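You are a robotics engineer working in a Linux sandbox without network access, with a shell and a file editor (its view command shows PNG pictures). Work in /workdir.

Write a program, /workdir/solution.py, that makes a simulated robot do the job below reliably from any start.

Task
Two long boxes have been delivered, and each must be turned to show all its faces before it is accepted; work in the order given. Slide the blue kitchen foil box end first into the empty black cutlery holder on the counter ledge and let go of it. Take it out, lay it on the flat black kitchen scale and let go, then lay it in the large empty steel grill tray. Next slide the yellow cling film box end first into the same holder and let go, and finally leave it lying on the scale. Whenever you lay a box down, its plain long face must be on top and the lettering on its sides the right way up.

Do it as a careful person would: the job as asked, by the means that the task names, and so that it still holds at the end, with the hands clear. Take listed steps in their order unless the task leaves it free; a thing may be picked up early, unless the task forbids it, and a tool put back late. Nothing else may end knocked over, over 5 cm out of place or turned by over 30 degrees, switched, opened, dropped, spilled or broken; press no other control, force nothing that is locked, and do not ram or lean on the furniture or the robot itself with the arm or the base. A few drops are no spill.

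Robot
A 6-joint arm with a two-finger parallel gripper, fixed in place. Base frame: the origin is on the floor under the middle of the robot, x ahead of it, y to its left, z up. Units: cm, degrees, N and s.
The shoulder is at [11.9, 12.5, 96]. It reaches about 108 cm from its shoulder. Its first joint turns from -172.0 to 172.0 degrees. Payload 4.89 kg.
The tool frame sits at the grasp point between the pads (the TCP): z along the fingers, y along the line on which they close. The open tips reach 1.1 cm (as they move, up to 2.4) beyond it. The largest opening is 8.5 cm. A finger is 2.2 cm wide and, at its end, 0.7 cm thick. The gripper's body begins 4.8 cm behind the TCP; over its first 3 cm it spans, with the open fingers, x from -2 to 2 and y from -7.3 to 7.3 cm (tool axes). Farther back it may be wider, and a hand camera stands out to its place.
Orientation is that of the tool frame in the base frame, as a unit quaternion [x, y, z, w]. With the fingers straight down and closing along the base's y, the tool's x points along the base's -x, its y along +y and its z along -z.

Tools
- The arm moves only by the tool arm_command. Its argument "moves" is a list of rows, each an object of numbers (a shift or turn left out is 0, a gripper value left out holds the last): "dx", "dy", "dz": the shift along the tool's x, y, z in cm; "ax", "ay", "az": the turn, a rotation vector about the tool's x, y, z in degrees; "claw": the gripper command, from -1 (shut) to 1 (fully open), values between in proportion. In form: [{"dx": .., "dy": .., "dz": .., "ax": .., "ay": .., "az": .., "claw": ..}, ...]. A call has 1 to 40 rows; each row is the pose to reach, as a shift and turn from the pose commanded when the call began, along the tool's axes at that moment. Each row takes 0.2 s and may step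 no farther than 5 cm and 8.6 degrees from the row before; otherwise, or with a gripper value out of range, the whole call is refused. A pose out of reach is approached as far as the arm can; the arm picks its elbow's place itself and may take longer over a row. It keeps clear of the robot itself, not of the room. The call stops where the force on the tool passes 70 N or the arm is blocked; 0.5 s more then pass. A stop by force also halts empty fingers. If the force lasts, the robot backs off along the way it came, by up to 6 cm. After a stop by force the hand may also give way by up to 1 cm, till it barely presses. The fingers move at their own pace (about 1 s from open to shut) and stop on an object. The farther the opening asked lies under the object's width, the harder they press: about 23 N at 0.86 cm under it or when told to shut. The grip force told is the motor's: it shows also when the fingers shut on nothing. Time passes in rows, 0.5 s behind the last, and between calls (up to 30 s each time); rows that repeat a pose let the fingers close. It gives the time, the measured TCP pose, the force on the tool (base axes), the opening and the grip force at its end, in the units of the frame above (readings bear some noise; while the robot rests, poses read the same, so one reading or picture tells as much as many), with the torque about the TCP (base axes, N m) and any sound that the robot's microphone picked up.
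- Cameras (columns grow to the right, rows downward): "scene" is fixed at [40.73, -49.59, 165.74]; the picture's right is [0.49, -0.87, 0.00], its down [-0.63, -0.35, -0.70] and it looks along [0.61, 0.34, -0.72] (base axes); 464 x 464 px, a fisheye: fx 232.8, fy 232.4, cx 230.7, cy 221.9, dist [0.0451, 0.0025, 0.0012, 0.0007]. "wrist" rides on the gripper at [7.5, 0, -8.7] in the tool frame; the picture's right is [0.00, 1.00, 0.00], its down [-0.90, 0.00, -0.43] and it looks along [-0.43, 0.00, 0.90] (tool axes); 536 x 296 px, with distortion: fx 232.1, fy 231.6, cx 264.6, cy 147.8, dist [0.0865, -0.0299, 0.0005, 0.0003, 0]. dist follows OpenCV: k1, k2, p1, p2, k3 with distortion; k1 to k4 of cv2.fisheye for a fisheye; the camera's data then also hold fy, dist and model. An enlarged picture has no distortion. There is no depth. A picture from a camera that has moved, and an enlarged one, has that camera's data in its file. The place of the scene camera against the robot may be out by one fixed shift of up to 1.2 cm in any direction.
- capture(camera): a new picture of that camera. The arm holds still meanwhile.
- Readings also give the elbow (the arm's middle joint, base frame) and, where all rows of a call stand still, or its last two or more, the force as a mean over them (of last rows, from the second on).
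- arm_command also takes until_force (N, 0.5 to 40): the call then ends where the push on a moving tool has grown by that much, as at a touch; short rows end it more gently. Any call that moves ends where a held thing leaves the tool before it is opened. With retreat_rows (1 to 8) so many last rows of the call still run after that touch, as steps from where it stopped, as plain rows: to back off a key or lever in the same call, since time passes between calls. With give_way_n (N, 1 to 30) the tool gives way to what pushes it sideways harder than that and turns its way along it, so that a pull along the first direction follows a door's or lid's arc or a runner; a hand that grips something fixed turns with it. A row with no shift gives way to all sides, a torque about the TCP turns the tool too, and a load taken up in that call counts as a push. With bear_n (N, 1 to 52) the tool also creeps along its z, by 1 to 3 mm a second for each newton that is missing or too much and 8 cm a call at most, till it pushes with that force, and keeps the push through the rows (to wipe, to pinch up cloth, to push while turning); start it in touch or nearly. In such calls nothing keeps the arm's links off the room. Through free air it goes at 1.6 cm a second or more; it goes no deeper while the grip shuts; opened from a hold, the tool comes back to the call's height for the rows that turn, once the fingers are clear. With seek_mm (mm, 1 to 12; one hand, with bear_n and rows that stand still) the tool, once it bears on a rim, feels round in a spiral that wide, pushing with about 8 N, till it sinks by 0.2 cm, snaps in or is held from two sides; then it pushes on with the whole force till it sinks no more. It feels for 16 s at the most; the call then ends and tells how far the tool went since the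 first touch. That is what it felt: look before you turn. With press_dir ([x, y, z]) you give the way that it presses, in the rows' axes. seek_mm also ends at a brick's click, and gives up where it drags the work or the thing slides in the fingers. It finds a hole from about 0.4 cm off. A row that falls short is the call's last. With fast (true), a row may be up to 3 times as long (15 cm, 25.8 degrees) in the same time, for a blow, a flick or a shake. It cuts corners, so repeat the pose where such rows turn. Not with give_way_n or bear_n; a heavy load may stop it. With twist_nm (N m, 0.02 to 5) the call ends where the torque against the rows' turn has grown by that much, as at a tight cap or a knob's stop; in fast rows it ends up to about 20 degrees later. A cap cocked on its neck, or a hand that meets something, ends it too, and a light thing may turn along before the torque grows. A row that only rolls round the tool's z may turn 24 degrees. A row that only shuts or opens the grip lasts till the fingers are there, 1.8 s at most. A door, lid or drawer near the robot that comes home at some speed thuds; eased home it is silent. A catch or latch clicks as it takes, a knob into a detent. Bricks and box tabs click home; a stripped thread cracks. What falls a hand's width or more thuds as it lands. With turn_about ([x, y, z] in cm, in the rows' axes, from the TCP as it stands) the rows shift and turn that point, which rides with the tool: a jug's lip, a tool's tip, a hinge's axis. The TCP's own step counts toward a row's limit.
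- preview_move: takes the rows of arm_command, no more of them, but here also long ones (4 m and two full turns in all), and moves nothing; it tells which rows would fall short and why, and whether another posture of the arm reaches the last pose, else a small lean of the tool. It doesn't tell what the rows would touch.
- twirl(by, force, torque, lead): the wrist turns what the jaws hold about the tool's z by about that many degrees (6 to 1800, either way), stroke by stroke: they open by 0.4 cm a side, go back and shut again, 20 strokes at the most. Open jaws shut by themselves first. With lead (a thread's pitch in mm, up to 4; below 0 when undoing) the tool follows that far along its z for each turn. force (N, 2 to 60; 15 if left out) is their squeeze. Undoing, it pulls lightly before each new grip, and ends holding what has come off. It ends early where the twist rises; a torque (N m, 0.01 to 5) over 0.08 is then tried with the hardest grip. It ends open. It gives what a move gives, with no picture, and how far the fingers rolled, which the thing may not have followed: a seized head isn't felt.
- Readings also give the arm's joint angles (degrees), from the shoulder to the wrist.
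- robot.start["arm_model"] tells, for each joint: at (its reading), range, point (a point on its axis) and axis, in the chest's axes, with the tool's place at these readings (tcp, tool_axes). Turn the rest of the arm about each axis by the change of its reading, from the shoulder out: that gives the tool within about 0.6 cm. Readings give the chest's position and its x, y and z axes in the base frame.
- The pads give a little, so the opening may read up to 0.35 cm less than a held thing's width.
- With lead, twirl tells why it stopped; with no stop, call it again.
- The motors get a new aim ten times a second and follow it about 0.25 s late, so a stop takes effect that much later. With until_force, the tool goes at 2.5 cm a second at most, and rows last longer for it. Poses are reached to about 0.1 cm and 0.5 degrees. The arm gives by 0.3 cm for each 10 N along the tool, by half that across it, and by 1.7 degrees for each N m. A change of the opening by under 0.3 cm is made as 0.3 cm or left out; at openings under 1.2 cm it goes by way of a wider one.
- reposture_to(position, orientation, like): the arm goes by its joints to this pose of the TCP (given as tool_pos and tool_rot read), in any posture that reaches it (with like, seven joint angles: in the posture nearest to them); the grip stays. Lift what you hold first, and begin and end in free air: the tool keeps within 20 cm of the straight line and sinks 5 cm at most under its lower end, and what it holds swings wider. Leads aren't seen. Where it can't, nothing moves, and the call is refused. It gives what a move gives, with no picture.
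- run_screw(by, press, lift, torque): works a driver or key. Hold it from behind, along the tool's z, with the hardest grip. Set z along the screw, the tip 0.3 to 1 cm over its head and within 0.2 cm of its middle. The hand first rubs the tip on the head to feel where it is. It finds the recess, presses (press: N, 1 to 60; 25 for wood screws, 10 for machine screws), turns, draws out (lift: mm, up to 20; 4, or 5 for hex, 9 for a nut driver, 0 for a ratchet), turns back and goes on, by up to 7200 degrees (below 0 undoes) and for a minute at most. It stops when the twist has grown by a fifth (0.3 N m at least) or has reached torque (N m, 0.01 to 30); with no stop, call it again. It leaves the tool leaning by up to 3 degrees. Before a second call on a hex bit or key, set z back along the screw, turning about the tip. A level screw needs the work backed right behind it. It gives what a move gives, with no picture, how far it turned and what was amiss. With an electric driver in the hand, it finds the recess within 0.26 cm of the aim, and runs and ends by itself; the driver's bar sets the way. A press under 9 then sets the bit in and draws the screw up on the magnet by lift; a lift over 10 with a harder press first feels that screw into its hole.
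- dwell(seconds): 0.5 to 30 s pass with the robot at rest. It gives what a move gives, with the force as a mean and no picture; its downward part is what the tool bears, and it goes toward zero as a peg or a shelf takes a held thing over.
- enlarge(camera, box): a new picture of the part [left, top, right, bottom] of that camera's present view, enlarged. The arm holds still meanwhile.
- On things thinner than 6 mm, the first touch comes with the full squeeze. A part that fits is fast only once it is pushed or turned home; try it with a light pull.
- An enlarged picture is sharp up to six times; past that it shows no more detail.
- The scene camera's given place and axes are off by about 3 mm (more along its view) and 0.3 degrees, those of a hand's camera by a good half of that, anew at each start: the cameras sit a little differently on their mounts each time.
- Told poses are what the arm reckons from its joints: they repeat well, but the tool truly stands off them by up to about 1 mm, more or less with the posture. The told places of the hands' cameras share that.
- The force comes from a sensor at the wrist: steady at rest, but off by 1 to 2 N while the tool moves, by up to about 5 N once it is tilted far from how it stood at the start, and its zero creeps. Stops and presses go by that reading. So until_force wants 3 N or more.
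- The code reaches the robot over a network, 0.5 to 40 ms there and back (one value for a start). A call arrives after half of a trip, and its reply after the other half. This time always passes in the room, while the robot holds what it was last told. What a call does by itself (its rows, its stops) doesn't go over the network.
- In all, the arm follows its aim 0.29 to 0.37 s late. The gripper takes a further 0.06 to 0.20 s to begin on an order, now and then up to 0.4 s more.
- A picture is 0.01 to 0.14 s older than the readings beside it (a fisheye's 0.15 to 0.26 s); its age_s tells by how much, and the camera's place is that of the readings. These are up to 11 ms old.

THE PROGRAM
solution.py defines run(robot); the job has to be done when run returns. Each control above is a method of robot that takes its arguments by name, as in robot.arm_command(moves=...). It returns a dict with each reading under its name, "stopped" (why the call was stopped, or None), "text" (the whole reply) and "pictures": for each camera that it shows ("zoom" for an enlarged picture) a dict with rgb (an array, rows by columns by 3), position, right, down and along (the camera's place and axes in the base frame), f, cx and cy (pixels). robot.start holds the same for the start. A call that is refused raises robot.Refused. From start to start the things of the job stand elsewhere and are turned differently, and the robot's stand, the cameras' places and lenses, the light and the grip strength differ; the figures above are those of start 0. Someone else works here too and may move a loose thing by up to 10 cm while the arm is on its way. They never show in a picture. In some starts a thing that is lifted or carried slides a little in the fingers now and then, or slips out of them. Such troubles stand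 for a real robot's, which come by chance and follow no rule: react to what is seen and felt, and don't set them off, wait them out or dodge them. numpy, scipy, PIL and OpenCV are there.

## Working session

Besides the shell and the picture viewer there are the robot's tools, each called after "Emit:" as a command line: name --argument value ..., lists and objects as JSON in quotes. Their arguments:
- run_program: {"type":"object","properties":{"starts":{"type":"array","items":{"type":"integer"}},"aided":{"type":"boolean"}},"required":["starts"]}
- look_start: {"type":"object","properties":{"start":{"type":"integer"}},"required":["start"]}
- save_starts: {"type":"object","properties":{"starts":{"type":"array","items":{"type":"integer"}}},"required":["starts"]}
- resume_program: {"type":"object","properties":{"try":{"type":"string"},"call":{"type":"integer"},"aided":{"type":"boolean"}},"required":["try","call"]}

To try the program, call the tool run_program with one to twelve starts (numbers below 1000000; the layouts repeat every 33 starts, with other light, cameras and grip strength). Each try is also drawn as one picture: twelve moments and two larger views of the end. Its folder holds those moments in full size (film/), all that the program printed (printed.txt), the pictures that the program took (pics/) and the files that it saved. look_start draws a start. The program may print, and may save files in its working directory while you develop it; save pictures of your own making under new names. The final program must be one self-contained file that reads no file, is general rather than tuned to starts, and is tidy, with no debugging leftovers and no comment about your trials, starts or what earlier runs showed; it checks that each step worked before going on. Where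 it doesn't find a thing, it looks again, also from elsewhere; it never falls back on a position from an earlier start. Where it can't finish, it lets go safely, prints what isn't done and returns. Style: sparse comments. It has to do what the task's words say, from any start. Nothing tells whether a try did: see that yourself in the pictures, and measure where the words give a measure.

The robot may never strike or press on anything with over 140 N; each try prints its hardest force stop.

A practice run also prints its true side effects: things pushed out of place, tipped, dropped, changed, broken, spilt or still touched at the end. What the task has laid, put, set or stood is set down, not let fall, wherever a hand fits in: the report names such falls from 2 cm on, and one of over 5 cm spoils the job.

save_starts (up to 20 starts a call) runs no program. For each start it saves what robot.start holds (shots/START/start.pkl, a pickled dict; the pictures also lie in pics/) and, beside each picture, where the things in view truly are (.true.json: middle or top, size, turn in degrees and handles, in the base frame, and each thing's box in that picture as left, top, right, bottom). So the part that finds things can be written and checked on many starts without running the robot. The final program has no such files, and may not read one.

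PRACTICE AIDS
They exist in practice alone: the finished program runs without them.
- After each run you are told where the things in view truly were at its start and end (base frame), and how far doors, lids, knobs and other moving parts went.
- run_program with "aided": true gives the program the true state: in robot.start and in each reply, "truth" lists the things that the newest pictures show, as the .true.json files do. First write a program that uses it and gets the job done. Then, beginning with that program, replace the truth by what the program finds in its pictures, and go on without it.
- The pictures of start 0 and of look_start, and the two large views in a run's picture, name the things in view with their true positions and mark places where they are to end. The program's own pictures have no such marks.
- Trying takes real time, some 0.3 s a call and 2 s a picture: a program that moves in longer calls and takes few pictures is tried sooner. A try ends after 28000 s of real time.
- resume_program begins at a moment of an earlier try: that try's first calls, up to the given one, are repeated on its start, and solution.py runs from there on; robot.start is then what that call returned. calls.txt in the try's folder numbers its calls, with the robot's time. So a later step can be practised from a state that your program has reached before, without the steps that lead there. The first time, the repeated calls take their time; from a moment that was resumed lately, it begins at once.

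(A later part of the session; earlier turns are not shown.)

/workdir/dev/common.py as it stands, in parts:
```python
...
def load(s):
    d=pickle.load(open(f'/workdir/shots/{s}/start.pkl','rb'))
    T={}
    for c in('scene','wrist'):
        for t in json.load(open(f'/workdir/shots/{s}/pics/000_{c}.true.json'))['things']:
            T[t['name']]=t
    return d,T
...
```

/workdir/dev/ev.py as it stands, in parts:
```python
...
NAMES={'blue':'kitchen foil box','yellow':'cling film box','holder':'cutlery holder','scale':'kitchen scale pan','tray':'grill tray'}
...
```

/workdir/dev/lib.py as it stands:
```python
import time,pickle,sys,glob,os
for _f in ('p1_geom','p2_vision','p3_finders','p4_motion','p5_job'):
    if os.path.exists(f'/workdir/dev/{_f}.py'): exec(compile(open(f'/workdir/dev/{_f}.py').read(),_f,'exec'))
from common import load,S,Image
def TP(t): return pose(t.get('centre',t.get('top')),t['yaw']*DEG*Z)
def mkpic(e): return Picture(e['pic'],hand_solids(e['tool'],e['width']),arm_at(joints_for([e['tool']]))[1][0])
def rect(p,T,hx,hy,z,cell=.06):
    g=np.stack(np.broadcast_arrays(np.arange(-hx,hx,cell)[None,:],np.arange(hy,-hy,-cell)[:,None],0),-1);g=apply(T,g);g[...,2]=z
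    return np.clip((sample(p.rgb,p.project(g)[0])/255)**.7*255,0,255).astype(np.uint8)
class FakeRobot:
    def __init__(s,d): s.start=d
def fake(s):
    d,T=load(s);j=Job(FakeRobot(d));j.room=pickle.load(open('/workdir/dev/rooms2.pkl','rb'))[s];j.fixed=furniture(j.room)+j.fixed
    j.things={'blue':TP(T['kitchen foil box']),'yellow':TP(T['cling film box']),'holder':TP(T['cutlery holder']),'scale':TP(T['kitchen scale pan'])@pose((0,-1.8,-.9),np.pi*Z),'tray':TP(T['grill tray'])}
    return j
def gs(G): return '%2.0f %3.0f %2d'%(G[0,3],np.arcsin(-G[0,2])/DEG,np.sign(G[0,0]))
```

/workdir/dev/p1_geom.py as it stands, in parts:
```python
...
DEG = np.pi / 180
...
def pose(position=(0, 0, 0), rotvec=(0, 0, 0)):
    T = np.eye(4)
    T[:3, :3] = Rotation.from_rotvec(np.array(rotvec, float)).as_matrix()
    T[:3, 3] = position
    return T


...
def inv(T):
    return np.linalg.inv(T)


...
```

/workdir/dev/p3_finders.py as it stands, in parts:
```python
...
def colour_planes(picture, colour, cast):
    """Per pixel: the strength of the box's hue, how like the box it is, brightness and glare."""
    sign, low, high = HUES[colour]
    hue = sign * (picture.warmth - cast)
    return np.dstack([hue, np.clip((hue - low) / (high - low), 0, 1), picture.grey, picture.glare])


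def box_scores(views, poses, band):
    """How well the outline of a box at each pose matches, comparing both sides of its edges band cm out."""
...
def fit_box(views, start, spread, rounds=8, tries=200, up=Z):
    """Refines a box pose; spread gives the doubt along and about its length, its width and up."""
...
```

```bash
cd /workdir; ls -la runs/012_start21; cat runs/012_start21/trace.txt | head -150
```

```text
total 17128
drwxr-xr-x  2 agent agent     4096 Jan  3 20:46 .
drwxr-xr-x 28 agent agent     4096 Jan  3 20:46 ..
-rw-r--r--  1 agent agent     2900 Jan  1  1970 calls.txt
-rw-r--r--  1 agent agent  1186465 Jan  1  1970 film.png
-rw-r--r--  1 agent agent 16260084 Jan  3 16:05 log.pkl
-rw-r--r--  1 agent agent      950 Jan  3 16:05 printed.txt
-rw-r--r--  1 agent agent    63248 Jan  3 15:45 solution.py
-rw-r--r--  1 agent agent     4845 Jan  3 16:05 trace.txt
   find blue [2, 4, 6] s0.72 v1.70 err 0.02 -0.26 0.00 yaw -0.2 tilt 0/0.0
   find yellow [2, 4, 6] s0.82 v2.60 err -0.54 -0.23 0.00 yaw -0.3 tilt 0/0.0
   find scale [2, 4, 6] s0.61 v1.00 err 0.11 -0.10 0.00 yaw 0.0 tilt None/0.0
   find tray [2, 4, 6] s0.60 v0.82 err -0.45 0.42 0.05 yaw 2.0 tilt 0/0.0
room [-31.8 -27.8] -6 cast 0.03
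   find holder [8] s0.77 v1.00 err -0.03 -0.31 0.00 yaw -0.5 tilt 0/0.0
   find holder [8, 10] s0.81 v1.00 err -0.23 -0.31 0.00 yaw -0.5 tilt 0/0.0
  located holder err -0.23 -0.31 0.00 yaw -0.5 tilt 0/0.0
   find blue [12] s0.76 v0.94 err -0.03 -0.00 0.00 yaw 0.4 tilt 0/0.0
   find blue [12, 14] s0.77 v1.95 err -0.01 -0.08 0.00 yaw 0.0 tilt 0/0.0
  faces [0. 0. 0. 0.] up 1.0
  located blue err -0.01 -0.08 0.00 yaw 0.0 tilt 0/0.0
   find blue [16] s0.73 v0.69 err 0.13 -0.11 0.00 yaw -0.1 tilt 0/0.0
  recheck err -0.01 -0.12 0.00 yaw -0.1 tilt 0/0.0
  grip 5.30 5.88 21.2
  in hand [22] off 1.0 depth 2.37 pitch 5.2 side -1 err 0.00 -0.09 -0.01 yaw -0.1 tilt 0/0.1
 picked blue off 1.0 depth 2.40 pitch 5.0 side -1 t=184
  in hand [24] off 1.0 depth 2.37 pitch 5.2 side -1 err 0.01 -0.04 -0.01 yaw -0.2 tilt 41/35.9
   find holder [24] s0.69 v0.67 err 0.09 -0.13 0.00 yaw -2.3 tilt 0/0.0
  located holder err -0.23 -0.31 0.00 yaw -0.5 tilt 0/0.0
  in hand [26] off 1.0 depth 2.37 pitch 5.2 side -1 err 0.05 -0.07 -0.02 yaw -18.8 tilt 90/89.6
     [30] [77.48, 4.86, 133.52] [-0.8, 2.0, -6.2] 5.88 20.9 stopped in row 16: the force on the tool changed by as much as was ask []
  lower True 0.09
  in hand [31] off 1.2 depth 2.33 pitch 19.4 side -1 err -0.01 -0.14 -0.42 yaw 38.8 tilt 90/75.7
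 put holder yaw 90
   find blue [36] s0.65 v0.67 err -0.08 -0.08 -1.59 yaw 0.0 tilt 90/75.2
   find blue [36, 38] s0.52 v1.23 err -0.07 -0.18 -1.73 yaw 0.0 tilt 90/75.5
   find blue [38, 40] s0.42 v1.15 err -0.04 1.03 -2.00 yaw 2.2 tilt 90/76.2
   find blue [40, 42] s0.37 v1.16 err -0.02 0.71 -1.41 yaw 4.5 tilt 90/77.1
  faces [0. 0. 0. 0.] up -0.2
  located blue err -0.02 0.71 -1.41 yaw 4.5 tilt 90/77.1
DONE blue holder [42]
   find scale [44] s0.63 v0.92 err -0.04 -0.20 0.00 yaw 0.0 tilt None/0.0
   find scale [44, 46] s0.67 v1.00 err 0.06 -0.20 0.00 yaw 0.0 tilt None/0.0
  located scale err 0.06 -0.20 0.00 yaw 0.0 tilt None/0.0
   find blue [48] s0.54 v0.34 err -0.00 -0.00 0.88 yaw -5.7 tilt 90/77.7
  !! recheck the blue box has moved
  !! pick the blue box has moved
  !! locate the arm was stopped on its way
   find blue [57] s0.52 v0.61 err 0.01 1.97 -1.11 yaw 5.5 tilt 90/77.9
   find blue [57, 59] s0.57 v1.21 err 0.01 1.01 0.18 yaw 11.3 tilt 90/78.5
   find blue [59, 61] s0.51 v1.08 err 0.02 0.32 -0.07 yaw 8.7 tilt 90/79.3
   find blue [61, 63] s0.46 v1.11 err 0.02 0.88 -0.36 yaw 8.8 tilt 90/79.7
  faces [-0.5  0.5 -0.5 -0.5] up 0.0
  located blue err 0.02 0.88 -0.36 yaw 8.8 tilt 90/79.7
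   find blue [65] s0.68 v0.53 err 0.04 2.34 0.34 yaw 5.4 tilt 90/80.1
  !! recheck the blue box has moved
  !! pick the blue box has moved
   find blue [70] s0.76 v0.58 err 0.02 -0.02 0.05 yaw 2.8 tilt 90/81.5
   find blue [70, 72] s0.63 v1.17 err 0.05 0.88 -0.12 yaw 6.2 tilt 90/83.0
   find blue [72, 74] s0.60 v1.18 err 0.06 0.73 0.35 yaw 17.6 tilt 90/83.9
  faces [0. 0. 0. 0.] up 0.1
  located blue err 0.06 0.73 0.35 yaw 17.6 tilt 90/83.9
   find blue [76] s0.56 v0.54 err 0.06 1.22 0.20 yaw 19.7 tilt 90/84.1
  recheck err 0.07 1.19 0.13 yaw 21.4 tilt 90/84.3
  grip 5.87 6.51 25.7
  in hand [90] off 1.0 depth 2.79 pitch 17.7 side -1 err 0.22 0.20 -0.12 yaw 2.3 tilt 90/81.4
 picked blue off 1.0 depth 2.32 pitch 15.0 side -1 t=653
  in hand [92] off 1.0 depth 2.78 pitch 9.5 side -1 err 0.31 -0.22 -0.13 yaw -1.9 tilt 36/27.7
   find holder [92] s0.64 v0.64 err 0.39 -0.10 0.00 yaw -1.8 tilt 0/0.0
  located holder err -0.14 -0.28 0.00 yaw -0.5 tilt 0/0.0
  !! check_grasp the box is no longer in the fingers
  !! put the box is no longer in the fingers
     [95] [77.93, 4.79, 155.89] [-1.6, 2.3, -2.7] 8.5 0.2 None ['heard: thud, thud']
     [96] [77.93, 4.79, 155.89] [-1.9, 2.0, -2.9] 8.5 0.0 None ['heard: thud']
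   find blue [99] s0.08 v0.44 err -12.70 105.38 90.00 yaw 83.7 tilt 180/0.0
   find blue [99, 101] s0.08 v0.85 err -11.79 105.78 90.00 yaw 84.1 tilt 180/0.0
   find blue [101, 103] s0.34 v0.14 err 111.01 126.15 90.00 yaw -40.3 tilt 180/0.0
  !! locate there is no way to a view of the blue
  !! locate there is no way to a view of the blue
  !! locate there is no way to a view of the blue
  !! locate there is no way to a view of the blue
  !! locate there is no way to a view of the blue
  !! locate there is no way to a view of the blue
  !! locate there is no way to a view of the blue
  !! locate there is no way to a view of the blue
  !! locate there is no way to a view of the blue
  !! locate there is no way to a view of the blue
  !! complete too many setbacks
```

```bash
cd /workdir; for d in runs/01[012]*; do [ -f $d/trace.txt ] && grep -A1 "^  grip" $d/trace.txt | grep -v '^--' | paste - - | grep "in hand" | awk -v d=${d#runs/} '{print d,$2,$3,$4,"depth",$11,"pitch",$13,"side",$15,"err",$17,$18,$19,$23}'; done
```

```text
011_start0 5.01 5.89 20.4 depth -1.83 pitch 10.6 side -1 err -0.23 -0.14 -0.78 1/0.5
011_start0 4.90 5.95 22.6 depth 2.00 pitch 7.2 side -1 err -0.14 -0.09 -0.55 91/88.3
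011_start0 4.90 5.89 21.5 depth 1.96 pitch 0.0 side -1 err 0.01 -0.08 -0.52 0/-0.0
011_start3 5.09 5.89 15.9 depth 2.46 pitch 4.9 side -1 err -0.00 -0.05 -0.15 0/0.2
011_start3 4.98 5.89 17.5 depth 2.44 pitch 4.7 side -1 err -0.15 0.12 -0.15 90/89.5
011_start3 4.98 5.89 16.2 depth 2.49 pitch 10.0 side 1 err 0.07 -0.05 0.02 0/0.1
011_start3 4.98 6.41 18.3 depth 1.46 pitch -24.8 side 1 err 0.18 -0.01 -0.55 0/-0.3
011_start3 4.98 6.67 17.2 depth 2.17 pitch -5.9 side -1 err -0.82 -0.05 -0.49 91/-6.0
012_start0 5.00 5.89 22.2 depth 2.39 pitch 9.8 side -1 err -0.15 0.04 0.05 0/0.0
012_start0 5.00 6.17 22.3 depth 2.67 pitch 12.8 side -1 err 0.01 -0.19 -0.03 90/89.6
012_start0 5.00 5.89 19.1 depth 2.42 pitch -4.9 side -1 err 0.04 -0.00 -0.02 0/-0.0
012_start0 5.00 5.92 19.2 depth 1.60 pitch 27.5 side -1 err -0.23 -0.11 -0.08 0/-2.4
012_start0 5.00 5.92 19.4 depth 2.02 pitch 6.0 side -1 err -0.04 -0.06 -0.40 89/85.4
012_start1 5.06 5.88 26.2 depth 2.34 pitch -10.0 side 1 err 0.07 -0.03 -0.00 0/-0.1
012_start1 5.18 5.85 20.1 depth 1.58 pitch -11.6 side 1 err 0.07 -0.04 -0.29 90/-88.9
012_start1 5.07 5.79 25.2 depth 2.43 pitch -5.2 side -1 err 0.13 0.08 0.00 0/0.0
012_start1 5.07 5.88 25.2 depth 2.45 pitch 10.2 side -1 err -0.04 -0.04 0.01 0/0.0
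012_start1 5.07 5.88 25.3 depth 1.10 pitch 10.4 side -1 err -0.13 -0.02 -0.21 90/89.5
012_start10 5.30 5.87 24.7 depth 2.36 pitch 5.0 side -1 err 0.01 0.09 0.05 0/-0.0
012_start10 5.30 5.87 25.1 depth 2.17 pitch 9.0 side -1 err -0.07 0.08 -0.39 90/88.6
012_start10 5.30 5.87 24.1 depth 2.41 pitch -4.9 side -1 err 0.14 -0.09 0.02 0/0.0
012_start10 5.30 5.87 24.6 depth 1.86 pitch -2.2 side -1 err -0.30 0.06 -0.47 0/-2.3
012_start10 5.30 6.34 24.6 depth 2.48 pitch 6.4 side -1 err -0.02 0.14 -0.50 90/87.1
012_start20 5.00 5.8 21.3 depth 2.27 pitch -14.8 side 1 err -0.20 -0.04 0.02 0/0.1
012_start20 5.00 5.71 18.7 depth 1.56 pitch -8.1 side 1 err -0.04 -0.04 -0.64 90/-84.1
012_start20 5.00 5.71 18.5 depth 1.97 pitch 24.8 side 1 err -0.15 0.01 0.53 0/-0.3
012_start20 5.00 5.88 19.6 depth 1.42 pitch 18.4 side -1 err 0.04 -0.21 -0.70 0/-1.3
012_start20 5.00 5.88 20.0 depth 2.32 pitch 15.3 side -1 err -0.04 0.05 -0.01 90/-0.0
012_start20 5.00 5.92 20.9 depth 1.63 pitch 17.1 side 1 err 0.07 -0.01 -0.14 90/86.6
012_start21 5.30 5.88 21.2 depth 2.37 pitch 5.2 side -1 err 0.00 -0.09 -0.01 0/0.1
012_start21 5.87 6.51 25.7 depth 2.79 pitch 17.7 side -1 err 0.22 0.20 -0.12 90/81.4
012_start22 5.30 5.75 23.2 depth 2.40 pitch 5.1 side -1 err -0.00 -0.00 0.03 0/0.2
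012_start22 5.30 5.75 24.1 depth 2.36 pitch 4.8 side -1 err 0.00 0.01 -0.24 90/89.8
012_start22 5.30 5.75 23.6 depth 1.82 pitch 4.8 side 1 err -0.01 -0.08 -0.22 0/-0.1
012_start22 5.30 5.63 23.3 depth 1.97 pitch 5.5 side -1 err -0.00 0.03 -0.43 0/0.5
012_start22 6.23 6.83 33.2 depth 2.84 pitch 10.7 side -1 err 0.24 0.13 -0.25 89/89.5
012_start24 5.30 5.88 21.1 depth 2.53 pitch -11.8 side 1 err 0.02 0.06 0.20 0/-1.4
012_start24 5.30 5.88 22.2 depth 2.26 pitch -15.1 side 1 err 0.03 0.06 0.26 90/-88.4
012_start24 5.30 5.88 21.7 depth 2.36 pitch -5.3 side -1 err 0.15 -0.03 -0.00 0/0.0
012_start24 5.30 5.88 21.9 depth 2.36 pitch 3.0 side -1 err -0.02 -0.07 0.05 0/-1.7
012_start24 5.30 5.88 21.5 depth 2.34 pitch 10.2 side -1 err -0.03 -0.07 0.15 90/88.5
012_start27 5.00 5.89 23.0 depth 1.67 pitch -4.7 side 1 err -0.10 0.04 -0.67 0/0.4
012_start27 5.00 6.59 21.5 depth 2.85 pitch -8.5 side 1 err -0.07 0.15 -0.34 90/-88.5
012_start27 5.00 5.89 20.1 depth 2.19 pitch -19.6 side -1 err 0.17 -0.07 0.00 0/-0.0
012_start27 5.00 5.89 19.4 depth 2.39 pitch 4.8 side -1 err -0.41 -0.02 -0.04 0/0.2
012_start27 5.00 5.89 19.7 depth 2.32 pitch -0.4 side -1 err -0.06 -0.04 -0.12 90/89.2
012_start28 5.00 5.81 22.0 depth 2.31 pitch 14.9 side -1 err -0.13 -0.00 0.08 0/0.1
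012_start28 5.00 6.19 23.8 depth 2.55 pitch 14.0 side -1 err -0.00 -0.20 -0.11 90/87.8
012_start28 5.00 5.62 19.4 depth 1.69 pitch 30.3 side -1 err -0.06 -0.06 -0.02 0/-0.1
012_start28 5.00 5.62 18.9 depth 1.27 pitch 33.5 side -1 err -0.23 -0.20 -0.21 0/-1.6
012_start28 5.00 5.89 20.7 depth 1.88 pitch -25.3 side -1 err -0.71 0.00 -0.03 0/-0.2
012_start28 5.00 5.97 23.2 depth 2.12 pitch -11.9 side 1 err -0.02 0.14 -0.17 90/-87.3
012_start3 5.04 5.89 16.1 depth 2.39 pitch 5.2 side -1 err 0.02 -0.11 0.04 0/0.1
012_start3 5.04 6.23 18.4 depth 2.73 pitch 7.9 side -1 err 3.30 0.08 0.11 88/88.1
012_start3 5.04 5.89 16.5 depth 2.40 pitch 9.7 side -1 err 0.01 -0.00 0.03 0/-0.0
012_start3 5.04 5.89 16.7 depth 2.26 pitch 14.8 side 1 err 0.09 0.01 -0.03 0/-0.3
012_start3 5.04 5.89 16.9 depth 1.30 pitch -39.9 side 1 err 0.04 0.04 0.01 0/-0.2
012_start3 5.04 6.35 18.2 depth 2.63 pitch -1.4 side 1 err -3.26 -0.08 0.01 88/-84.8
012_start3 5.04 5.89 16.4 depth 2.33 pitch -10.0 side 1 err 0.03 0.02 -0.02 0/0.1
```

```bash
cd /workdir; for d in runs/01*; do [ -f $d/trace.txt ] && grep -B4 -A5 "!! reach_for the hand met" $d/trace.txt | cut -c1-150 | sed "s/^/${d#runs/} /"; done | head -70
```

```text
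(no output)
```

```bash
cd /workdir; grep -h -c "" runs/012*/trace.txt | tr '\n' ' '; for d in runs/01*; do [ -f $d/trace.txt ] && grep -B4 -A4 "met something" $d/trace.txt | cut -c1-150 | sed "s/^/${d#runs/} /"; done | head -70; cat > dev/t15.py <<'E'
from ev import *
for d in sorted(glob.glob('/workdir/runs/012*')):
    D=pickle.load(open(d+'/log.pkl','rb'));L=D['log']
    for a,b in zip(L,L[1:]):
        for n in NAMES.values():
            if n in a['truth'] and n in b['truth'] and not a['held'] and not b['held']:
                ta,tb=a['truth'][n],b['truth'][n];ca,cb=[np.array(t.get('centre',t.get('top'))) for t in (ta,tb)]
                if np.linalg.norm(ca-cb)>2: print(d[-7:],n,a['n'],b['n'],((cb-ca)@pose(rotvec=ta['yaw']*DEG*Z)[:3,:3]).round(1),round(tb['yaw']-ta['yaw'],1))
E
cd dev; python3 t15.py
```

```text
132 132 145 147 79 140 129 139 186 173 012_start10   located yellow err -0.70 -0.00 0.00 yaw 0.4 tilt 0/0.0
012_start10    find yellow [120] s0.67 v0.44 err 4.91 -0.08 0.00 yaw 0.3 tilt 0/0.0
012_start10   recheck err -0.70 -0.07 0.00 yaw 0.4 tilt 0/0.0
012_start10      [122] [55.43, 5.89, 97.33] [2.2, 0.7, 3.6] 8.53 0.1 stopped in row 10: the force on the tool changed by as much as was ask []
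012_start10   !! pick the hand met something on its way to the yellow box
012_start10    find yellow [127] s0.70 v0.63 err -0.43 0.10 0.00 yaw -1.5 tilt 0/0.0
012_start10    find yellow [127, 129] s0.63 v1.34 err -0.42 -0.08 0.00 yaw -0.6 tilt 0/0.0
012_start10   faces [0. 0. 0. 0.] up 1.0
012_start10   located yellow err -0.42 -0.08 0.00 yaw -0.6 tilt 0/0.0
012_start20   located blue err -0.11 0.07 0.00 yaw -0.4 tilt 0/0.0
012_start20    find blue [16] s0.81 v0.69 err -0.34 -0.01 0.00 yaw -0.6 tilt 0/0.0
012_start20   recheck err -0.11 -0.01 0.00 yaw -0.5 tilt 0/0.0
012_start20      [18] [49.8, 15.03, 97.29] [1.0, 0.1, 1.3] 8.52 0.6 stopped in row 9: the force on the tool changed by as much as was aske []
012_start20   !! pick the hand met something on its way to the blue box
012_start20    find blue [23] s0.80 v0.82 err -0.20 -0.03 0.00 yaw 0.1 tilt 0/0.0
012_start20    find blue [23, 25] s0.75 v1.78 err -0.16 -0.07 0.00 yaw 0.1 tilt 0/0.0
012_start20   faces [0. 0. 0. 0.] up 1.0
012_start20   located blue err -0.16 -0.07 0.00 yaw 0.1 tilt 0/0.0
012_start3   located blue err 0.01 -0.01 0.00 yaw 0.1 tilt 0/0.0
012_start3    find blue [16] s0.79 v0.69 err 0.08 -0.11 0.00 yaw -0.2 tilt 0/0.0
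012_start3   recheck err 0.01 -0.10 0.00 yaw -0.2 tilt 0/0.0
012_start3      [18] [32.61, 13.55, 97.09] [-0.8, 0.5, 1.9] 8.53 0.3 stopped in row 10: the force on the tool changed by as much as was ask []
012_start3   !! pick the hand met something on its way to the blue box
012_start3    find blue [23] s0.77 v0.96 err -0.09 -0.02 0.00 yaw -0.1 tilt 0/0.0
012_start3    find blue [23, 25] s0.80 v1.92 err 0.01 0.03 0.00 yaw 0.0 tilt 0/0.0
012_start3   faces [ 1. -1. -1. -1.] up 1.0
012_start3   located blue err 0.01 0.03 0.00 yaw 0.0 tilt 0/0.0
_start0 cling film box 103 113 [ -0.1 -13.2   0. ] -1.0
_start1 cling film box 118 126 [-0.1  8.9  0. ] 1.0
start10 cling film box 120 127 [ 5.3 -7.5  0. ] -1.0
start20 kitchen foil box 16 23 [ 3.  -7.1  0. ] -2.0
start20 cling film box 114 122 [-0.2 12.1  0. ] 0.0
start22 cling film box 98 108 [ 9.  -9.1  0. ] 0.0
start24 kitchen foil box 16 26 [-4.9  0.   0. ] 0.0
start27 cling film box 106 114 [0.1 8.  0. ] -2.0
start27 cling film box 118 128 [-8.6  9.4  0. ] 0.0
_start3 kitchen foil box 16 23 [ 5.5 -2.2  0. ] 0.0
```

```bash
cd /workdir/dev; cat > t16.py <<'E'
from ev import *
C=[]
for d in sorted(glob.glob('/workdir/runs/012*')):
    D=pickle.load(open(d+'/log.pkl','rb'));L=D['log']
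    for a,e in zip(L,L[1:]):
        if e['held'] and not a['held']: C.append((d[-2:],e,D['cast']))
V=[(0,.05,1.3,0,5*DEG,0),(0,.2,1.3,0,5*DEG,0),(0,.2,1.3,0,5*DEG,.7*DEG)]
R=[]
for s,e,cast in C:
    p=mkpic(e);v=[(p,colour_planes(p,e['held'],cast))];box=e['tool']@inv(e['grasp']);t=e['truth'][NAMES[e['held']]]
    def er(T):
        d=(T[:3,3]-t['centre'])@T[:3,:3];tl=t['tilt'];
        return d[2],abs(np.arcsin(T[2,0])/DEG)-min(tl,180-tl)
    row=[*er(box),box_scores(v,box[None],.25)[0][0]]
    for sp in V:
        f=fit_box(v,box,sp,up=e['tool'][:3,2]);row+=[*er(f.pose),f.score]
    print(s,e['n'],e['held'][0],gs(e['grasp']),' | '.join('%5.2f %5.1f %.2f'%tuple(row[i:i+3]) for i in range(0,len(row),3)));R.append(row)
print(np.sqrt(np.median(np.array(R)**2,0)).round(2))
E
python3 t16.py
```

```text
t0 24 b  1  10 -1  0.05   0.0 0.67 | -0.03   0.0 0.66 | -0.02   0.2 0.66 | -0.02   0.2 0.66
t0 53 b  1  15 -1 -0.47  -2.2 0.61 | -0.03  -0.4 0.61 | -0.01  -0.4 0.61 | -0.04  -0.2 0.60
t0 80 b  0  -5 -1 -0.02   0.0 0.71 | -0.06   0.0 0.71 | -0.06   0.0 0.71 | -0.07   0.2 0.72
t0 123 y  1  30 -1  0.01   0.3 0.72 | -0.08   2.4 0.72 | -0.07   2.3 0.72 | -0.05   2.0 0.72
t0 150 y  1  10 -1 -0.18   0.9 0.59 | -0.40  -3.6 0.62 | -0.38  -3.3 0.62 | -0.42  -3.9 0.63
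t1 30 b -1 -10  1 -0.00   0.1 0.67 | -0.19   1.1 0.67 | -0.19   1.1 0.67 | -0.17   0.8 0.67
t1 64 b -1 -10  1  0.51  -2.4 0.33 | -0.29  -1.1 0.70 | -0.28  -0.8 0.71 | -0.28  -0.6 0.71
t1 95 b -0  -5 -1  0.00   0.0 0.69 | -0.25   0.9 0.69 | -0.13   0.3 0.68 | -0.13   0.1 0.68
t1 136 y  1  10 -1  0.01   0.0 0.60 | -0.15   0.7 0.60 | -0.10   0.1 0.60 | -0.14   0.2 0.61
t1 164 y  1   5 -1  1.06  -5.1 0.17 | -0.21  -0.5 0.64 | -0.20  -0.8 0.64 | -0.17  -0.3 0.64
10 38 b  1   5 -1  0.05   0.0 0.66 | -0.25   1.0 0.64 | -0.26   1.1 0.64 | -0.29   1.3 0.65
10 68 b  1  20 -1 -0.52  -9.7 0.41 | -0.39  -1.4 0.52 | -0.36  -0.9 0.52 | -0.36  -0.9 0.52
10 99 b -0  -5 -1  0.02   0.0 0.69 | -0.32   0.0 0.72 | -0.30   0.0 0.72 | -0.29   0.0 0.72
10 137 y  1   0 -1  0.02   0.1 0.60 | -0.47   2.3 0.69 | -0.43   1.9 0.68 | -0.41   1.9 0.68
10 163 y  1  10 -1 -0.69  -0.6 0.49 | -0.50  -2.9 0.58 | -0.46  -2.9 0.57 | -0.47  -3.1 0.58
20 35 b -1 -15  1  0.02   0.1 0.69 | -0.07   0.1 0.69 | -0.07   0.0 0.69 | -0.07   0.1 0.69
20 64 b -1 -15  1 -0.07  -1.0 0.71 | -0.64  -5.9 0.70 | -0.20  -0.4 0.71 | -0.20  -0.6 0.71
20 91 b  1  25  1  0.53   0.3 0.58 |  0.23   0.8 0.82 |  0.22   0.9 0.82 |  0.22   0.9 0.82
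20 132 y  1  20 -1 -0.01   0.2 0.62 | -0.70   1.3 0.65 | -0.80   1.0 0.62 | -0.77   1.1 0.62
20 148 y  1  15 -1 -0.01 -90.0 0.73 |  0.00 -89.5 0.73 |  0.01 -89.7 0.73 |  0.02 -89.7 0.73
20 172 y  1  15  1  0.58  -1.9 0.37 | -0.14  -3.4 0.70 | -0.11  -2.5 0.73 | -0.04  -1.2 0.78
21 22 b  1   5 -1 -0.01   0.1 0.66 |  0.14   0.2 0.63 |  0.14   0.0 0.63 |  0.13   0.2 0.63
21 90 b  1  15 -1  0.09  -6.0 0.47 | -0.12  -8.6 0.53 | -0.45  -7.0 0.61 | -0.42  -7.0 0.61
22 22 b  1   5 -1  0.03   0.2 0.65 | -0.28   0.1 0.64 | -0.23   0.6 0.63 | -0.22   0.6 0.63
22 50 b  1   5 -1 -0.24  -0.2 0.62 | -0.31  -0.8 0.59 | -0.34  -0.7 0.60 | -0.34  -0.8 0.59
22 77 b -0   5  1  0.25   0.1 0.64 | -0.22   0.1 0.72 | -0.23   0.0 0.72 | -0.20   0.0 0.72
22 118 y  1   5 -1  0.03   0.0 0.65 | -0.43   0.5 0.70 | -0.44   0.0 0.69 | -0.43   0.3 0.69
22 159 y  1  15 -1 -1.30  -3.5 0.23 | -0.25   0.5 0.52 | -0.24  -0.6 0.52 | -0.25  -0.0 0.52
24 36 b -1 -10  1  0.05   0.2 0.68 |  0.20   1.4 0.69 |  0.14   0.6 0.69 |  0.16   0.3 0.69
24 68 b -1 -15  1  0.26  -1.6 0.58 | -0.04  -2.1 0.63 | -0.01  -2.0 0.63 | -0.04  -1.6 0.63
24 95 b  0  -5 -1 -0.00   0.0 0.69 |  0.01   0.5 0.69 |  0.02   0.7 0.70 |  0.03   0.4 0.70
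24 123 y  2   5 -1  0.01   0.0 0.63 |  0.05   1.7 0.63 |  0.07   1.2 0.63 |  0.03   1.7 0.63
24 147 y  1  10 -1  0.15  -1.5 0.60 | -0.09  -2.2 0.64 | -0.09  -2.2 0.64 | -0.09  -2.9 0.66
27 28 b -1  -5  1 -0.02   0.1 0.46 | -0.67   0.4 0.70 | -0.39   0.8 0.71 | -0.40   1.0 0.71
27 57 b -1 -25  1 -1.59 -15.2 0.25 | -0.34  -1.5 0.59 | -0.31  -1.2 0.59 | -0.32  -0.8 0.59
27 83 b -0 -20 -1  0.00   0.0 0.68 | -0.20   0.3 0.75 | -0.20   0.1 0.75 | -0.19   0.3 0.75
27 138 y  1   5 -1 -0.04   0.2 0.51 | -0.45   0.0 0.65 | -0.44   0.4 0.66 | -0.45   1.7 0.67
27 162 y  1  -0 -1 -0.12  -0.8 0.50 | -0.50  -1.9 0.52 | -0.50  -2.1 0.51 | -0.51  -1.4 0.51
28 24 b  1  15 -1  0.08   0.1 0.61 | -0.02   0.5 0.64 | -0.11   0.7 0.65 | -0.17   1.3 0.65
28 52 b  1  20 -1 -0.74  -3.5 0.47 | -0.11  -2.2 0.66 | -0.20  -4.2 0.66 | -0.18  -3.8 0.66
28 79 b -1  30 -1 -0.02   0.1 0.71 | -0.21   0.4 0.71 | -0.20   0.6 0.71 | -0.23   0.9 0.71
28 154 b  0  35 -1  0.02   0.0 0.60 | -0.21   1.6 0.70 | -0.15   0.5 0.70 | -0.21   1.3 0.70
28 186 y -1 -25 -1 -0.03   0.2 0.87 |  0.02   0.4 0.86 |  0.04   0.4 0.85 |  0.04   0.4 0.86
28 213 y -1 -15  1 -0.02  -0.3 0.66 | -0.17  -2.7 0.65 | -0.10  -1.2 0.64 | -0.13  -1.8 0.65
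t3 41 b  1   5 -1  0.04   0.1 0.67 |  0.22   0.7 0.65 |  0.20   0.5 0.65 |  0.22   0.4 0.65
t3 69 b  1  25 -1 -1.90 -13.0 0.29 |  0.11   0.1 0.58 |  0.12  -0.2 0.59 |  0.11  -0.0 0.58
t3 94 b  0  10 -1  0.03   0.0 0.70 |  0.18   0.9 0.70 |  0.17   0.9 0.70 |  0.19   0.8 0.70
t3 123 b  1  15  1 -0.03   0.3 0.73 | -0.01   0.2 0.73 | -0.01   0.2 0.73 | -0.02   0.0 0.73
t3 158 y -1 -40  1  0.01   0.2 0.75 |  0.33   0.9 0.75 |  0.36   0.5 0.77 |  0.35   0.4 0.77
t3 181 y -1 -10  1 -0.86  -1.3 0.27 |  0.01  -3.2 0.50 |  0.08   0.8 0.54 |  0.11   0.4 0.54
t3 206 y  0 -10  1 -0.02   0.1 0.71 |  0.03   1.4 0.71 | -0.09   2.6 0.71 | -0.08   2.4 0.71
[0.04 0.22 0.63 0.2  0.87 0.66 0.2  0.73 0.66 0.19 0.8  0.67]
```

```bash
cd /workdir; awk '/DONE blue scale/,/DONE blue tray/' runs/012_start28/trace.txt | cut -c1-135 | head -90; echo; awk '/DONE blue holder/,/DONE blue tray/' runs/012_start3/trace.txt | cut -c1-135 | grep -v "find " | head -50
```

```text
DONE blue scale [67]
   find tray [69] s0.60 v1.00 err 0.52 0.14 0.05 yaw -0.5 tilt 0/0.0
   find tray [69, 71] s0.63 v1.00 err 0.12 0.14 0.05 yaw -1.0 tilt 0/0.0
  located tray err 0.12 0.14 0.05 yaw -1.0 tilt 0/0.0
   find blue [73] s0.81 v0.61 err -2.18 -0.15 0.00 yaw 0.2 tilt 0/0.0
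  recheck err -0.02 -0.16 0.00 yaw 0.1 tilt 0/0.0
  grip 5.00 5.62 19.4
  in hand [79] off -1.0 depth 1.69 pitch 30.3 side -1 err -0.06 -0.06 -0.02 yaw 0.1 tilt 0/-0.1
 picked blue off -1.0 depth 1.79 pitch 30.0 side -1 t=660
  in hand [81] off -1.0 depth 1.69 pitch 30.3 side -1 err -0.01 -0.08 0.02 yaw -0.1 tilt 64/58.0
   find tray [81] s0.53 v0.61 err 2.42 -0.28 0.05 yaw -0.5 tilt 0/0.0
  in hand [83] off -1.0 depth 1.69 pitch 30.3 side -1 err -0.01 -0.09 -0.01 yaw 0.3 tilt 75/71.1
   find tray [81, 83] s0.55 v0.83 err 2.48 -0.06 0.05 yaw 0.8 tilt 0/0.0
  located tray err 2.48 -0.06 0.05 yaw 0.8 tilt 0/0.0
  in hand [86] off -1.0 depth 1.43 pitch 28.6 side -1 err 0.02 -0.21 -0.30 yaw -0.4 tilt 0/-1.7
     [89] [55.82, -62.0, 96.03] [-0.9, 0.8, -4.9] 5.66 20.2 stopped in row 10: the force on the tool changed by as much as was ask []
     [90] [55.78, -62.03, 95.82] [-0.8, 1.0, -1.8] 5.66 19.3 stopped in row 6: the force on the tool changed by as much as was aske []
  lower True 0.85
  in hand [91] off -1.0 depth 1.28 pitch 30.4 side -1 err -0.10 -0.15 -0.35 yaw -0.4 tilt 4/2.3
  !! put the box did not seat at the tray
  in hand [95] off -0.9 depth 1.43 pitch 32.1 side -1 err -0.07 -0.21 -0.15 yaw 0.1 tilt 65/59.6
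   find tray [95] s0.58 v0.69 err 2.60 -0.19 0.05 yaw -0.7 tilt 0/0.0
  in hand [97] off -0.9 depth 1.43 pitch 32.1 side -1 err -0.10 -0.25 -0.16 yaw -0.2 tilt 77/72.7
   find tray [95, 97] s0.59 v0.83 err 0.10 0.00 0.05 yaw 0.3 tilt 0/0.0
  in hand [99] off -0.9 depth 1.43 pitch 32.1 side -1 err 0.00 -0.19 -0.20 yaw 0.6 tilt 76/72.0
   find tray [97, 99] s0.51 v0.86 err 3.69 -0.21 0.05 yaw 1.1 tilt 0/0.0
  in hand [101] off -0.9 depth 1.43 pitch 32.1 side -1 err -0.10 -0.16 -0.16 yaw -0.2 tilt 66/59.8
   find tray [99, 101] s0.59 v0.82 err 0.19 0.10 0.05 yaw 0.6 tilt 0/0.0
  in hand [103] off -0.9 depth 1.43 pitch 32.1 side -1 err -0.10 -0.23 -0.20 yaw 0.4 tilt 66/59.6
   find tray [101, 103] s0.61 v0.89 err 2.29 0.00 0.05 yaw 0.6 tilt 0/0.0
  in hand [105] off -0.9 depth 1.43 pitch 32.1 side -1 err -0.02 -0.22 -0.17 yaw -0.0 tilt 76/72.1
   find tray [103, 105] s0.61 v0.86 err 0.19 0.00 0.05 yaw 0.6 tilt 0/0.0
  in hand [107] off -0.9 depth 1.43 pitch 32.1 side -1 err -0.02 -0.21 -0.19 yaw 0.4 tilt 77/72.6
   find tray [105, 107] s0.50 v0.86 err 3.79 -0.14 0.05 yaw 1.4 tilt 0/0.0
  in hand [109] off -0.9 depth 1.43 pitch 32.1 side -1 err -0.03 -0.23 -0.17 yaw 0.5 tilt 66/59.7
   find tray [107, 109] s0.53 v0.79 err 0.18 2.58 0.05 yaw -0.4 tilt 0/0.0
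  !! locate the tray was not found
  in hand [111] off -0.9 depth 1.43 pitch 32.1 side -1 err -0.07 -0.27 -0.14 yaw 0.6 tilt 66/59.4
   find tray [111] s0.59 v0.75 err 2.47 -0.06 0.05 yaw 0.6 tilt 0/0.0
  in hand [113] off -0.9 depth 1.43 pitch 32.1 side -1 err -0.09 -0.18 -0.18 yaw -0.3 tilt 77/72.5
   find tray [111, 113] s0.63 v0.98 err 0.17 -0.06 0.05 yaw 0.6 tilt 0/0.0
  in hand [115] off -0.9 depth 1.43 pitch 32.1 side -1 err -0.03 -0.22 -0.23 yaw 0.3 tilt 77/72.4
   find tray [113, 115] s0.50 v0.87 err 3.76 -0.27 0.05 yaw 1.4 tilt 0/0.0
  in hand [117] off -0.9 depth 1.43 pitch 32.1 side -1 err -0.11 -0.19 -0.20 yaw 0.0 tilt 66/59.7
   find tray [115, 117] s0.55 v0.82 err 0.87 -0.05 0.05 yaw 0.9 tilt 0/0.0
  in hand [119] off -0.9 depth 1.43 pitch 32.1 side -1 err -0.05 -0.15 -0.21 yaw 0.1 tilt 65/59.4
   find tray [117, 119] s0.59 v0.87 err 2.37 -0.03 0.05 yaw 0.4 tilt 0/0.0
  located tray err 2.37 -0.03 0.05 yaw 0.4 tilt 0/0.0
  in hand [122] off -1.0 depth 1.41 pitch 30.5 side -1 err -0.03 -0.21 -0.20 yaw 0.3 tilt 0/-1.4
     [125] [55.72, -62.05, 95.9] [0.0, 1.5, -0.8] 5.62 19.3 stopped in row 12: the force on the tool changed by as much as was ask []
     [126] [55.71, -62.05, 95.92] [-0.7, 1.3, -1.8] 5.62 19.1 stopped in row 5: the force on the tool changed by as much as was aske []
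  lower True 0.93
  in hand [127] off -0.8 depth 1.32 pitch 35.1 side -1 err -0.08 -0.16 -0.18 yaw -0.5 tilt 4/5.0
  !! put the box did not seat at the tray
  in hand [131] off -1.6 depth 1.33 pitch 32.1 side -1 err 0.68 -0.23 -0.20 yaw -0.2 tilt 1/-3.1
     [134] [33.13, -7.41, 94.5] [1.2, 1.8, -2.9] 5.62 19.4 stopped in row 17: the force on the tool changed by as much as was ask []
  lower True -0.17
  in hand [135] off -1.6 depth 1.33 pitch 32.1 side -1 err 0.67 -0.14 -0.17 yaw -0.1 tilt 0/0.0
 put counter yaw 0
   find blue [140] s0.77 v1.00 err -0.16 -0.23 0.00 yaw -0.4 tilt 0/0.0
   find blue [140, 142] s0.78 v2.00 err -0.23 -0.09 0.00 yaw -0.5 tilt 0/0.0
  faces [ 1. -1. -1. -1.] up 1.0
  located blue err -0.23 -0.09 0.00 yaw -0.5 tilt 0/0.0
   find tray [144] s0.58 v1.00 err 0.08 -0.22 0.05 yaw -0.6 tilt 0/0.0
   find tray [144, 146] s0.60 v1.00 err 0.77 0.14 0.05 yaw 0.4 tilt 0/0.0
  located tray err 0.77 0.14 0.05 yaw 0.4 tilt 0/0.0
   find blue [148] s0.73 v0.61 err -0.06 -0.16 0.00 yaw -0.4 tilt 0/0.0
  recheck err -0.23 -0.17 0.00 yaw -0.3 tilt 0/0.0
  grip 5.00 5.62 18.9
  in hand [154] off -0.0 depth 1.27 pitch 33.5 side -1 err -0.23 -0.20 -0.21 yaw -0.4 tilt 0/-1.6
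 picked blue off 0.0 depth 1.58 pitch 35.0 side -1 t=1328
  in hand [156] off -0.0 depth 1.27 pitch 33.5 side -1 err -0.27 -0.19 -0.24 yaw -2.7 tilt 68/61.0
   find tray [156] s0.58 v0.68 err 2.48 -0.12 0.05 yaw -0.6 tilt 0/0.0
  in hand [158] off -0.0 depth 1.27 pitch 33.5 side -1 err -0.23 -0.15 -0.22 yaw -12.0 tilt 88/82.9
   find tray [156, 158] s0.60 v0.86 err 0.18 -0.03 0.05 yaw 0.4 tilt 0/0.0
  in hand [160] off -0.0 depth 1.27 pitch 33.5 side -1 err -0.26 -0.19 -0.20 yaw -11.8 tilt 88/83.0
   find tray [158, 160] s0.60 v0.93 err 0.18 0.06 0.05 yaw 1.2 tilt 0/0.0
  located tray err 0.18 0.06 0.05 yaw 1.2 tilt 0/0.0
  in hand [163] off -0.0 depth 1.27 pitch 33.5 side -1 err -0.26 -0.13 -0.24 yaw 0.0 tilt 2/-0.0
     [166] [55.62, -63.39, 94.97] [-0.5, 2.6, -3.3] 5.62 19.0 stopped in row 18: the force on the tool changed by as much as was ask []
  lower True -0.16
  in hand [167] off -0.0 depth 1.27 pitch 33.5 side -1 err -0.28 -0.17 -0.16 yaw -0.4 tilt 0/-0.1
 put tray yaw 0
   find blue [172] s0.71 v1.00 err -1.07 0.17 0.00 yaw -0.9 tilt 0/0.0
   find blue [172, 174] s0.68 v2.00 err -1.20 0.19 0.00 yaw -0.9 tilt 0/0.0
  faces [0. 0. 0. 0.] up 1.0
  located blue err -1.20 0.19 0.00 yaw -0.9 tilt 0/0.0
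DONE blue tray [174]

DONE blue holder [57]
  located scale err -0.00 0.02 0.00 yaw -0.5 tilt None/0.0
  recheck err -0.08 0.03 -1.39 yaw 0.6 tilt 90/74.9
  grip 5.04 6.23 18.4
  in hand [69] off 1.0 depth 2.73 pitch 7.9 side -1 err 3.30 0.08 0.11 yaw -0.5 tilt 88/88.1
 picked blue off 1.0 depth 1.98 pitch 25.0 side -1 t=540
  in hand [71] off 1.0 depth 2.73 pitch 7.9 side -1 err 3.32 -0.07 0.24 yaw -0.2 tilt 31/-8.3
  located scale err -0.00 0.02 0.00 yaw -0.5 tilt None/0.0
  in hand [73] off 1.0 depth 2.49 pitch 12.8 side -1 err 3.39 -0.01 0.22 yaw 0.6 tilt 7/5.1
     [76] [43.38, -22.63, 95.52] [-0.3, 1.2, -4.4] 5.89 16.1 stopped in row 16: the force on the tool changed by as much as was ask []
  lower True 0.21
  in hand [77] off 1.0 depth 2.49 pitch 12.8 side -1 err 3.38 0.02 0.15 yaw 0.3 tilt 0/-0.4
 put scale yaw 0
  faces [ 1. -1. -1. -1.] up 1.0
  located blue err 0.04 -0.05 0.00 yaw 0.2 tilt 0/0.0
  located scale err -0.00 0.02 0.00 yaw -0.5 tilt None/0.0
  recheck err 0.04 -0.02 0.00 yaw 0.0 tilt 0/0.0
  grip 5.04 5.89 16.5
  in hand [94] off 0.0 depth 2.40 pitch 9.7 side -1 err 0.01 -0.00 0.03 yaw 0.0 tilt 0/-0.0
 picked blue off 0.0 depth 2.40 pitch 10.0 side -1 t=736
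  in hand [96] off 0.0 depth 2.40 pitch 9.7 side -1 err 0.15 0.10 0.54 yaw -0.2 tilt 31/15.9
  located scale err -0.00 0.02 0.00 yaw -0.5 tilt None/0.0
  in hand [98] off 0.1 depth 1.65 pitch 10.4 side -1 err 0.22 0.04 0.26 yaw -0.6 tilt 0/0.6
     [101] [42.44, -22.74, 96.39] [0.4, 0.6, -2.0] 5.89 16.7 stopped in row 15: the force on the tool changed by as much as was ask []
  lower True 0.24
  in hand [102] off 0.1 depth 1.65 pitch 10.4 side -1 err 0.20 0.07 0.24 yaw -0.5 tilt 0/0.3
 put scale yaw 0
  faces [ 1. -1. -1. -1.] up 1.0
  located blue err 0.03 0.03 0.00 yaw -0.3 tilt 0/0.0
DONE blue scale [109]
  located tray err 0.20 0.14 0.05 yaw -1.3 tilt 0/0.0
  recheck err 0.03 -0.04 0.00 yaw -0.0 tilt 0/0.0
  grip 5.04 5.89 16.7
  in hand [123] off 0.9 depth 2.26 pitch 14.8 side 1 err 0.09 0.01 -0.03 yaw 0.5 tilt 0/-0.3
 picked blue off 1.0 depth 2.32 pitch 15.0 side 1 t=961
  in hand [125] off 0.9 depth 2.26 pitch 14.8 side 1 err 0.07 -0.05 -0.03 yaw 0.8 tilt 24/-16.6
  in hand [127] off 0.9 depth 2.26 pitch 14.8 side 1 err -0.00 -0.07 0.03 yaw 0.0 tilt 23/-3.5
  in hand [129] off 0.9 depth 2.26 pitch 14.8 side 1 err 0.02 0.02 0.10 yaw 0.5 tilt 31/-28.2
  in hand [131] off 0.9 depth 1.79 pitch 15.1 side 1 err -0.21 -0.11 0.11 yaw -0.0 tilt 23/-5.4
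  in hand [133] off 1.0 depth 1.16 pitch 15.8 side 1 err -0.42 -0.11 0.06 yaw -0.6 tilt 30/-27.6
  located tray err 0.45 0.14 0.05 yaw -1.0 tilt 0/0.0
  in hand [135] off 1.0 depth 1.16 pitch 15.8 side 1 err -0.42 -0.03 0.10 yaw -0.1 tilt 0/0.3
     [138] [64.04, -60.5, 95.3] [0.0, 1.2, -2.8] 5.89 16.2 stopped in row 16: the force on the tool changed by as much as was ask []
  lower True 0.06
  in hand [139] off 1.0 depth 1.16 pitch 15.8 side 1 err -0.47 -0.03 0.05 yaw -0.1 tilt 0/0.0
 put tray yaw -27
  faces [ 2. -2. -2. -2.] up 1.0
  located blue err -0.31 -0.13 0.00 yaw 0.4 tilt 0/0.0
DONE blue tray [146]
```

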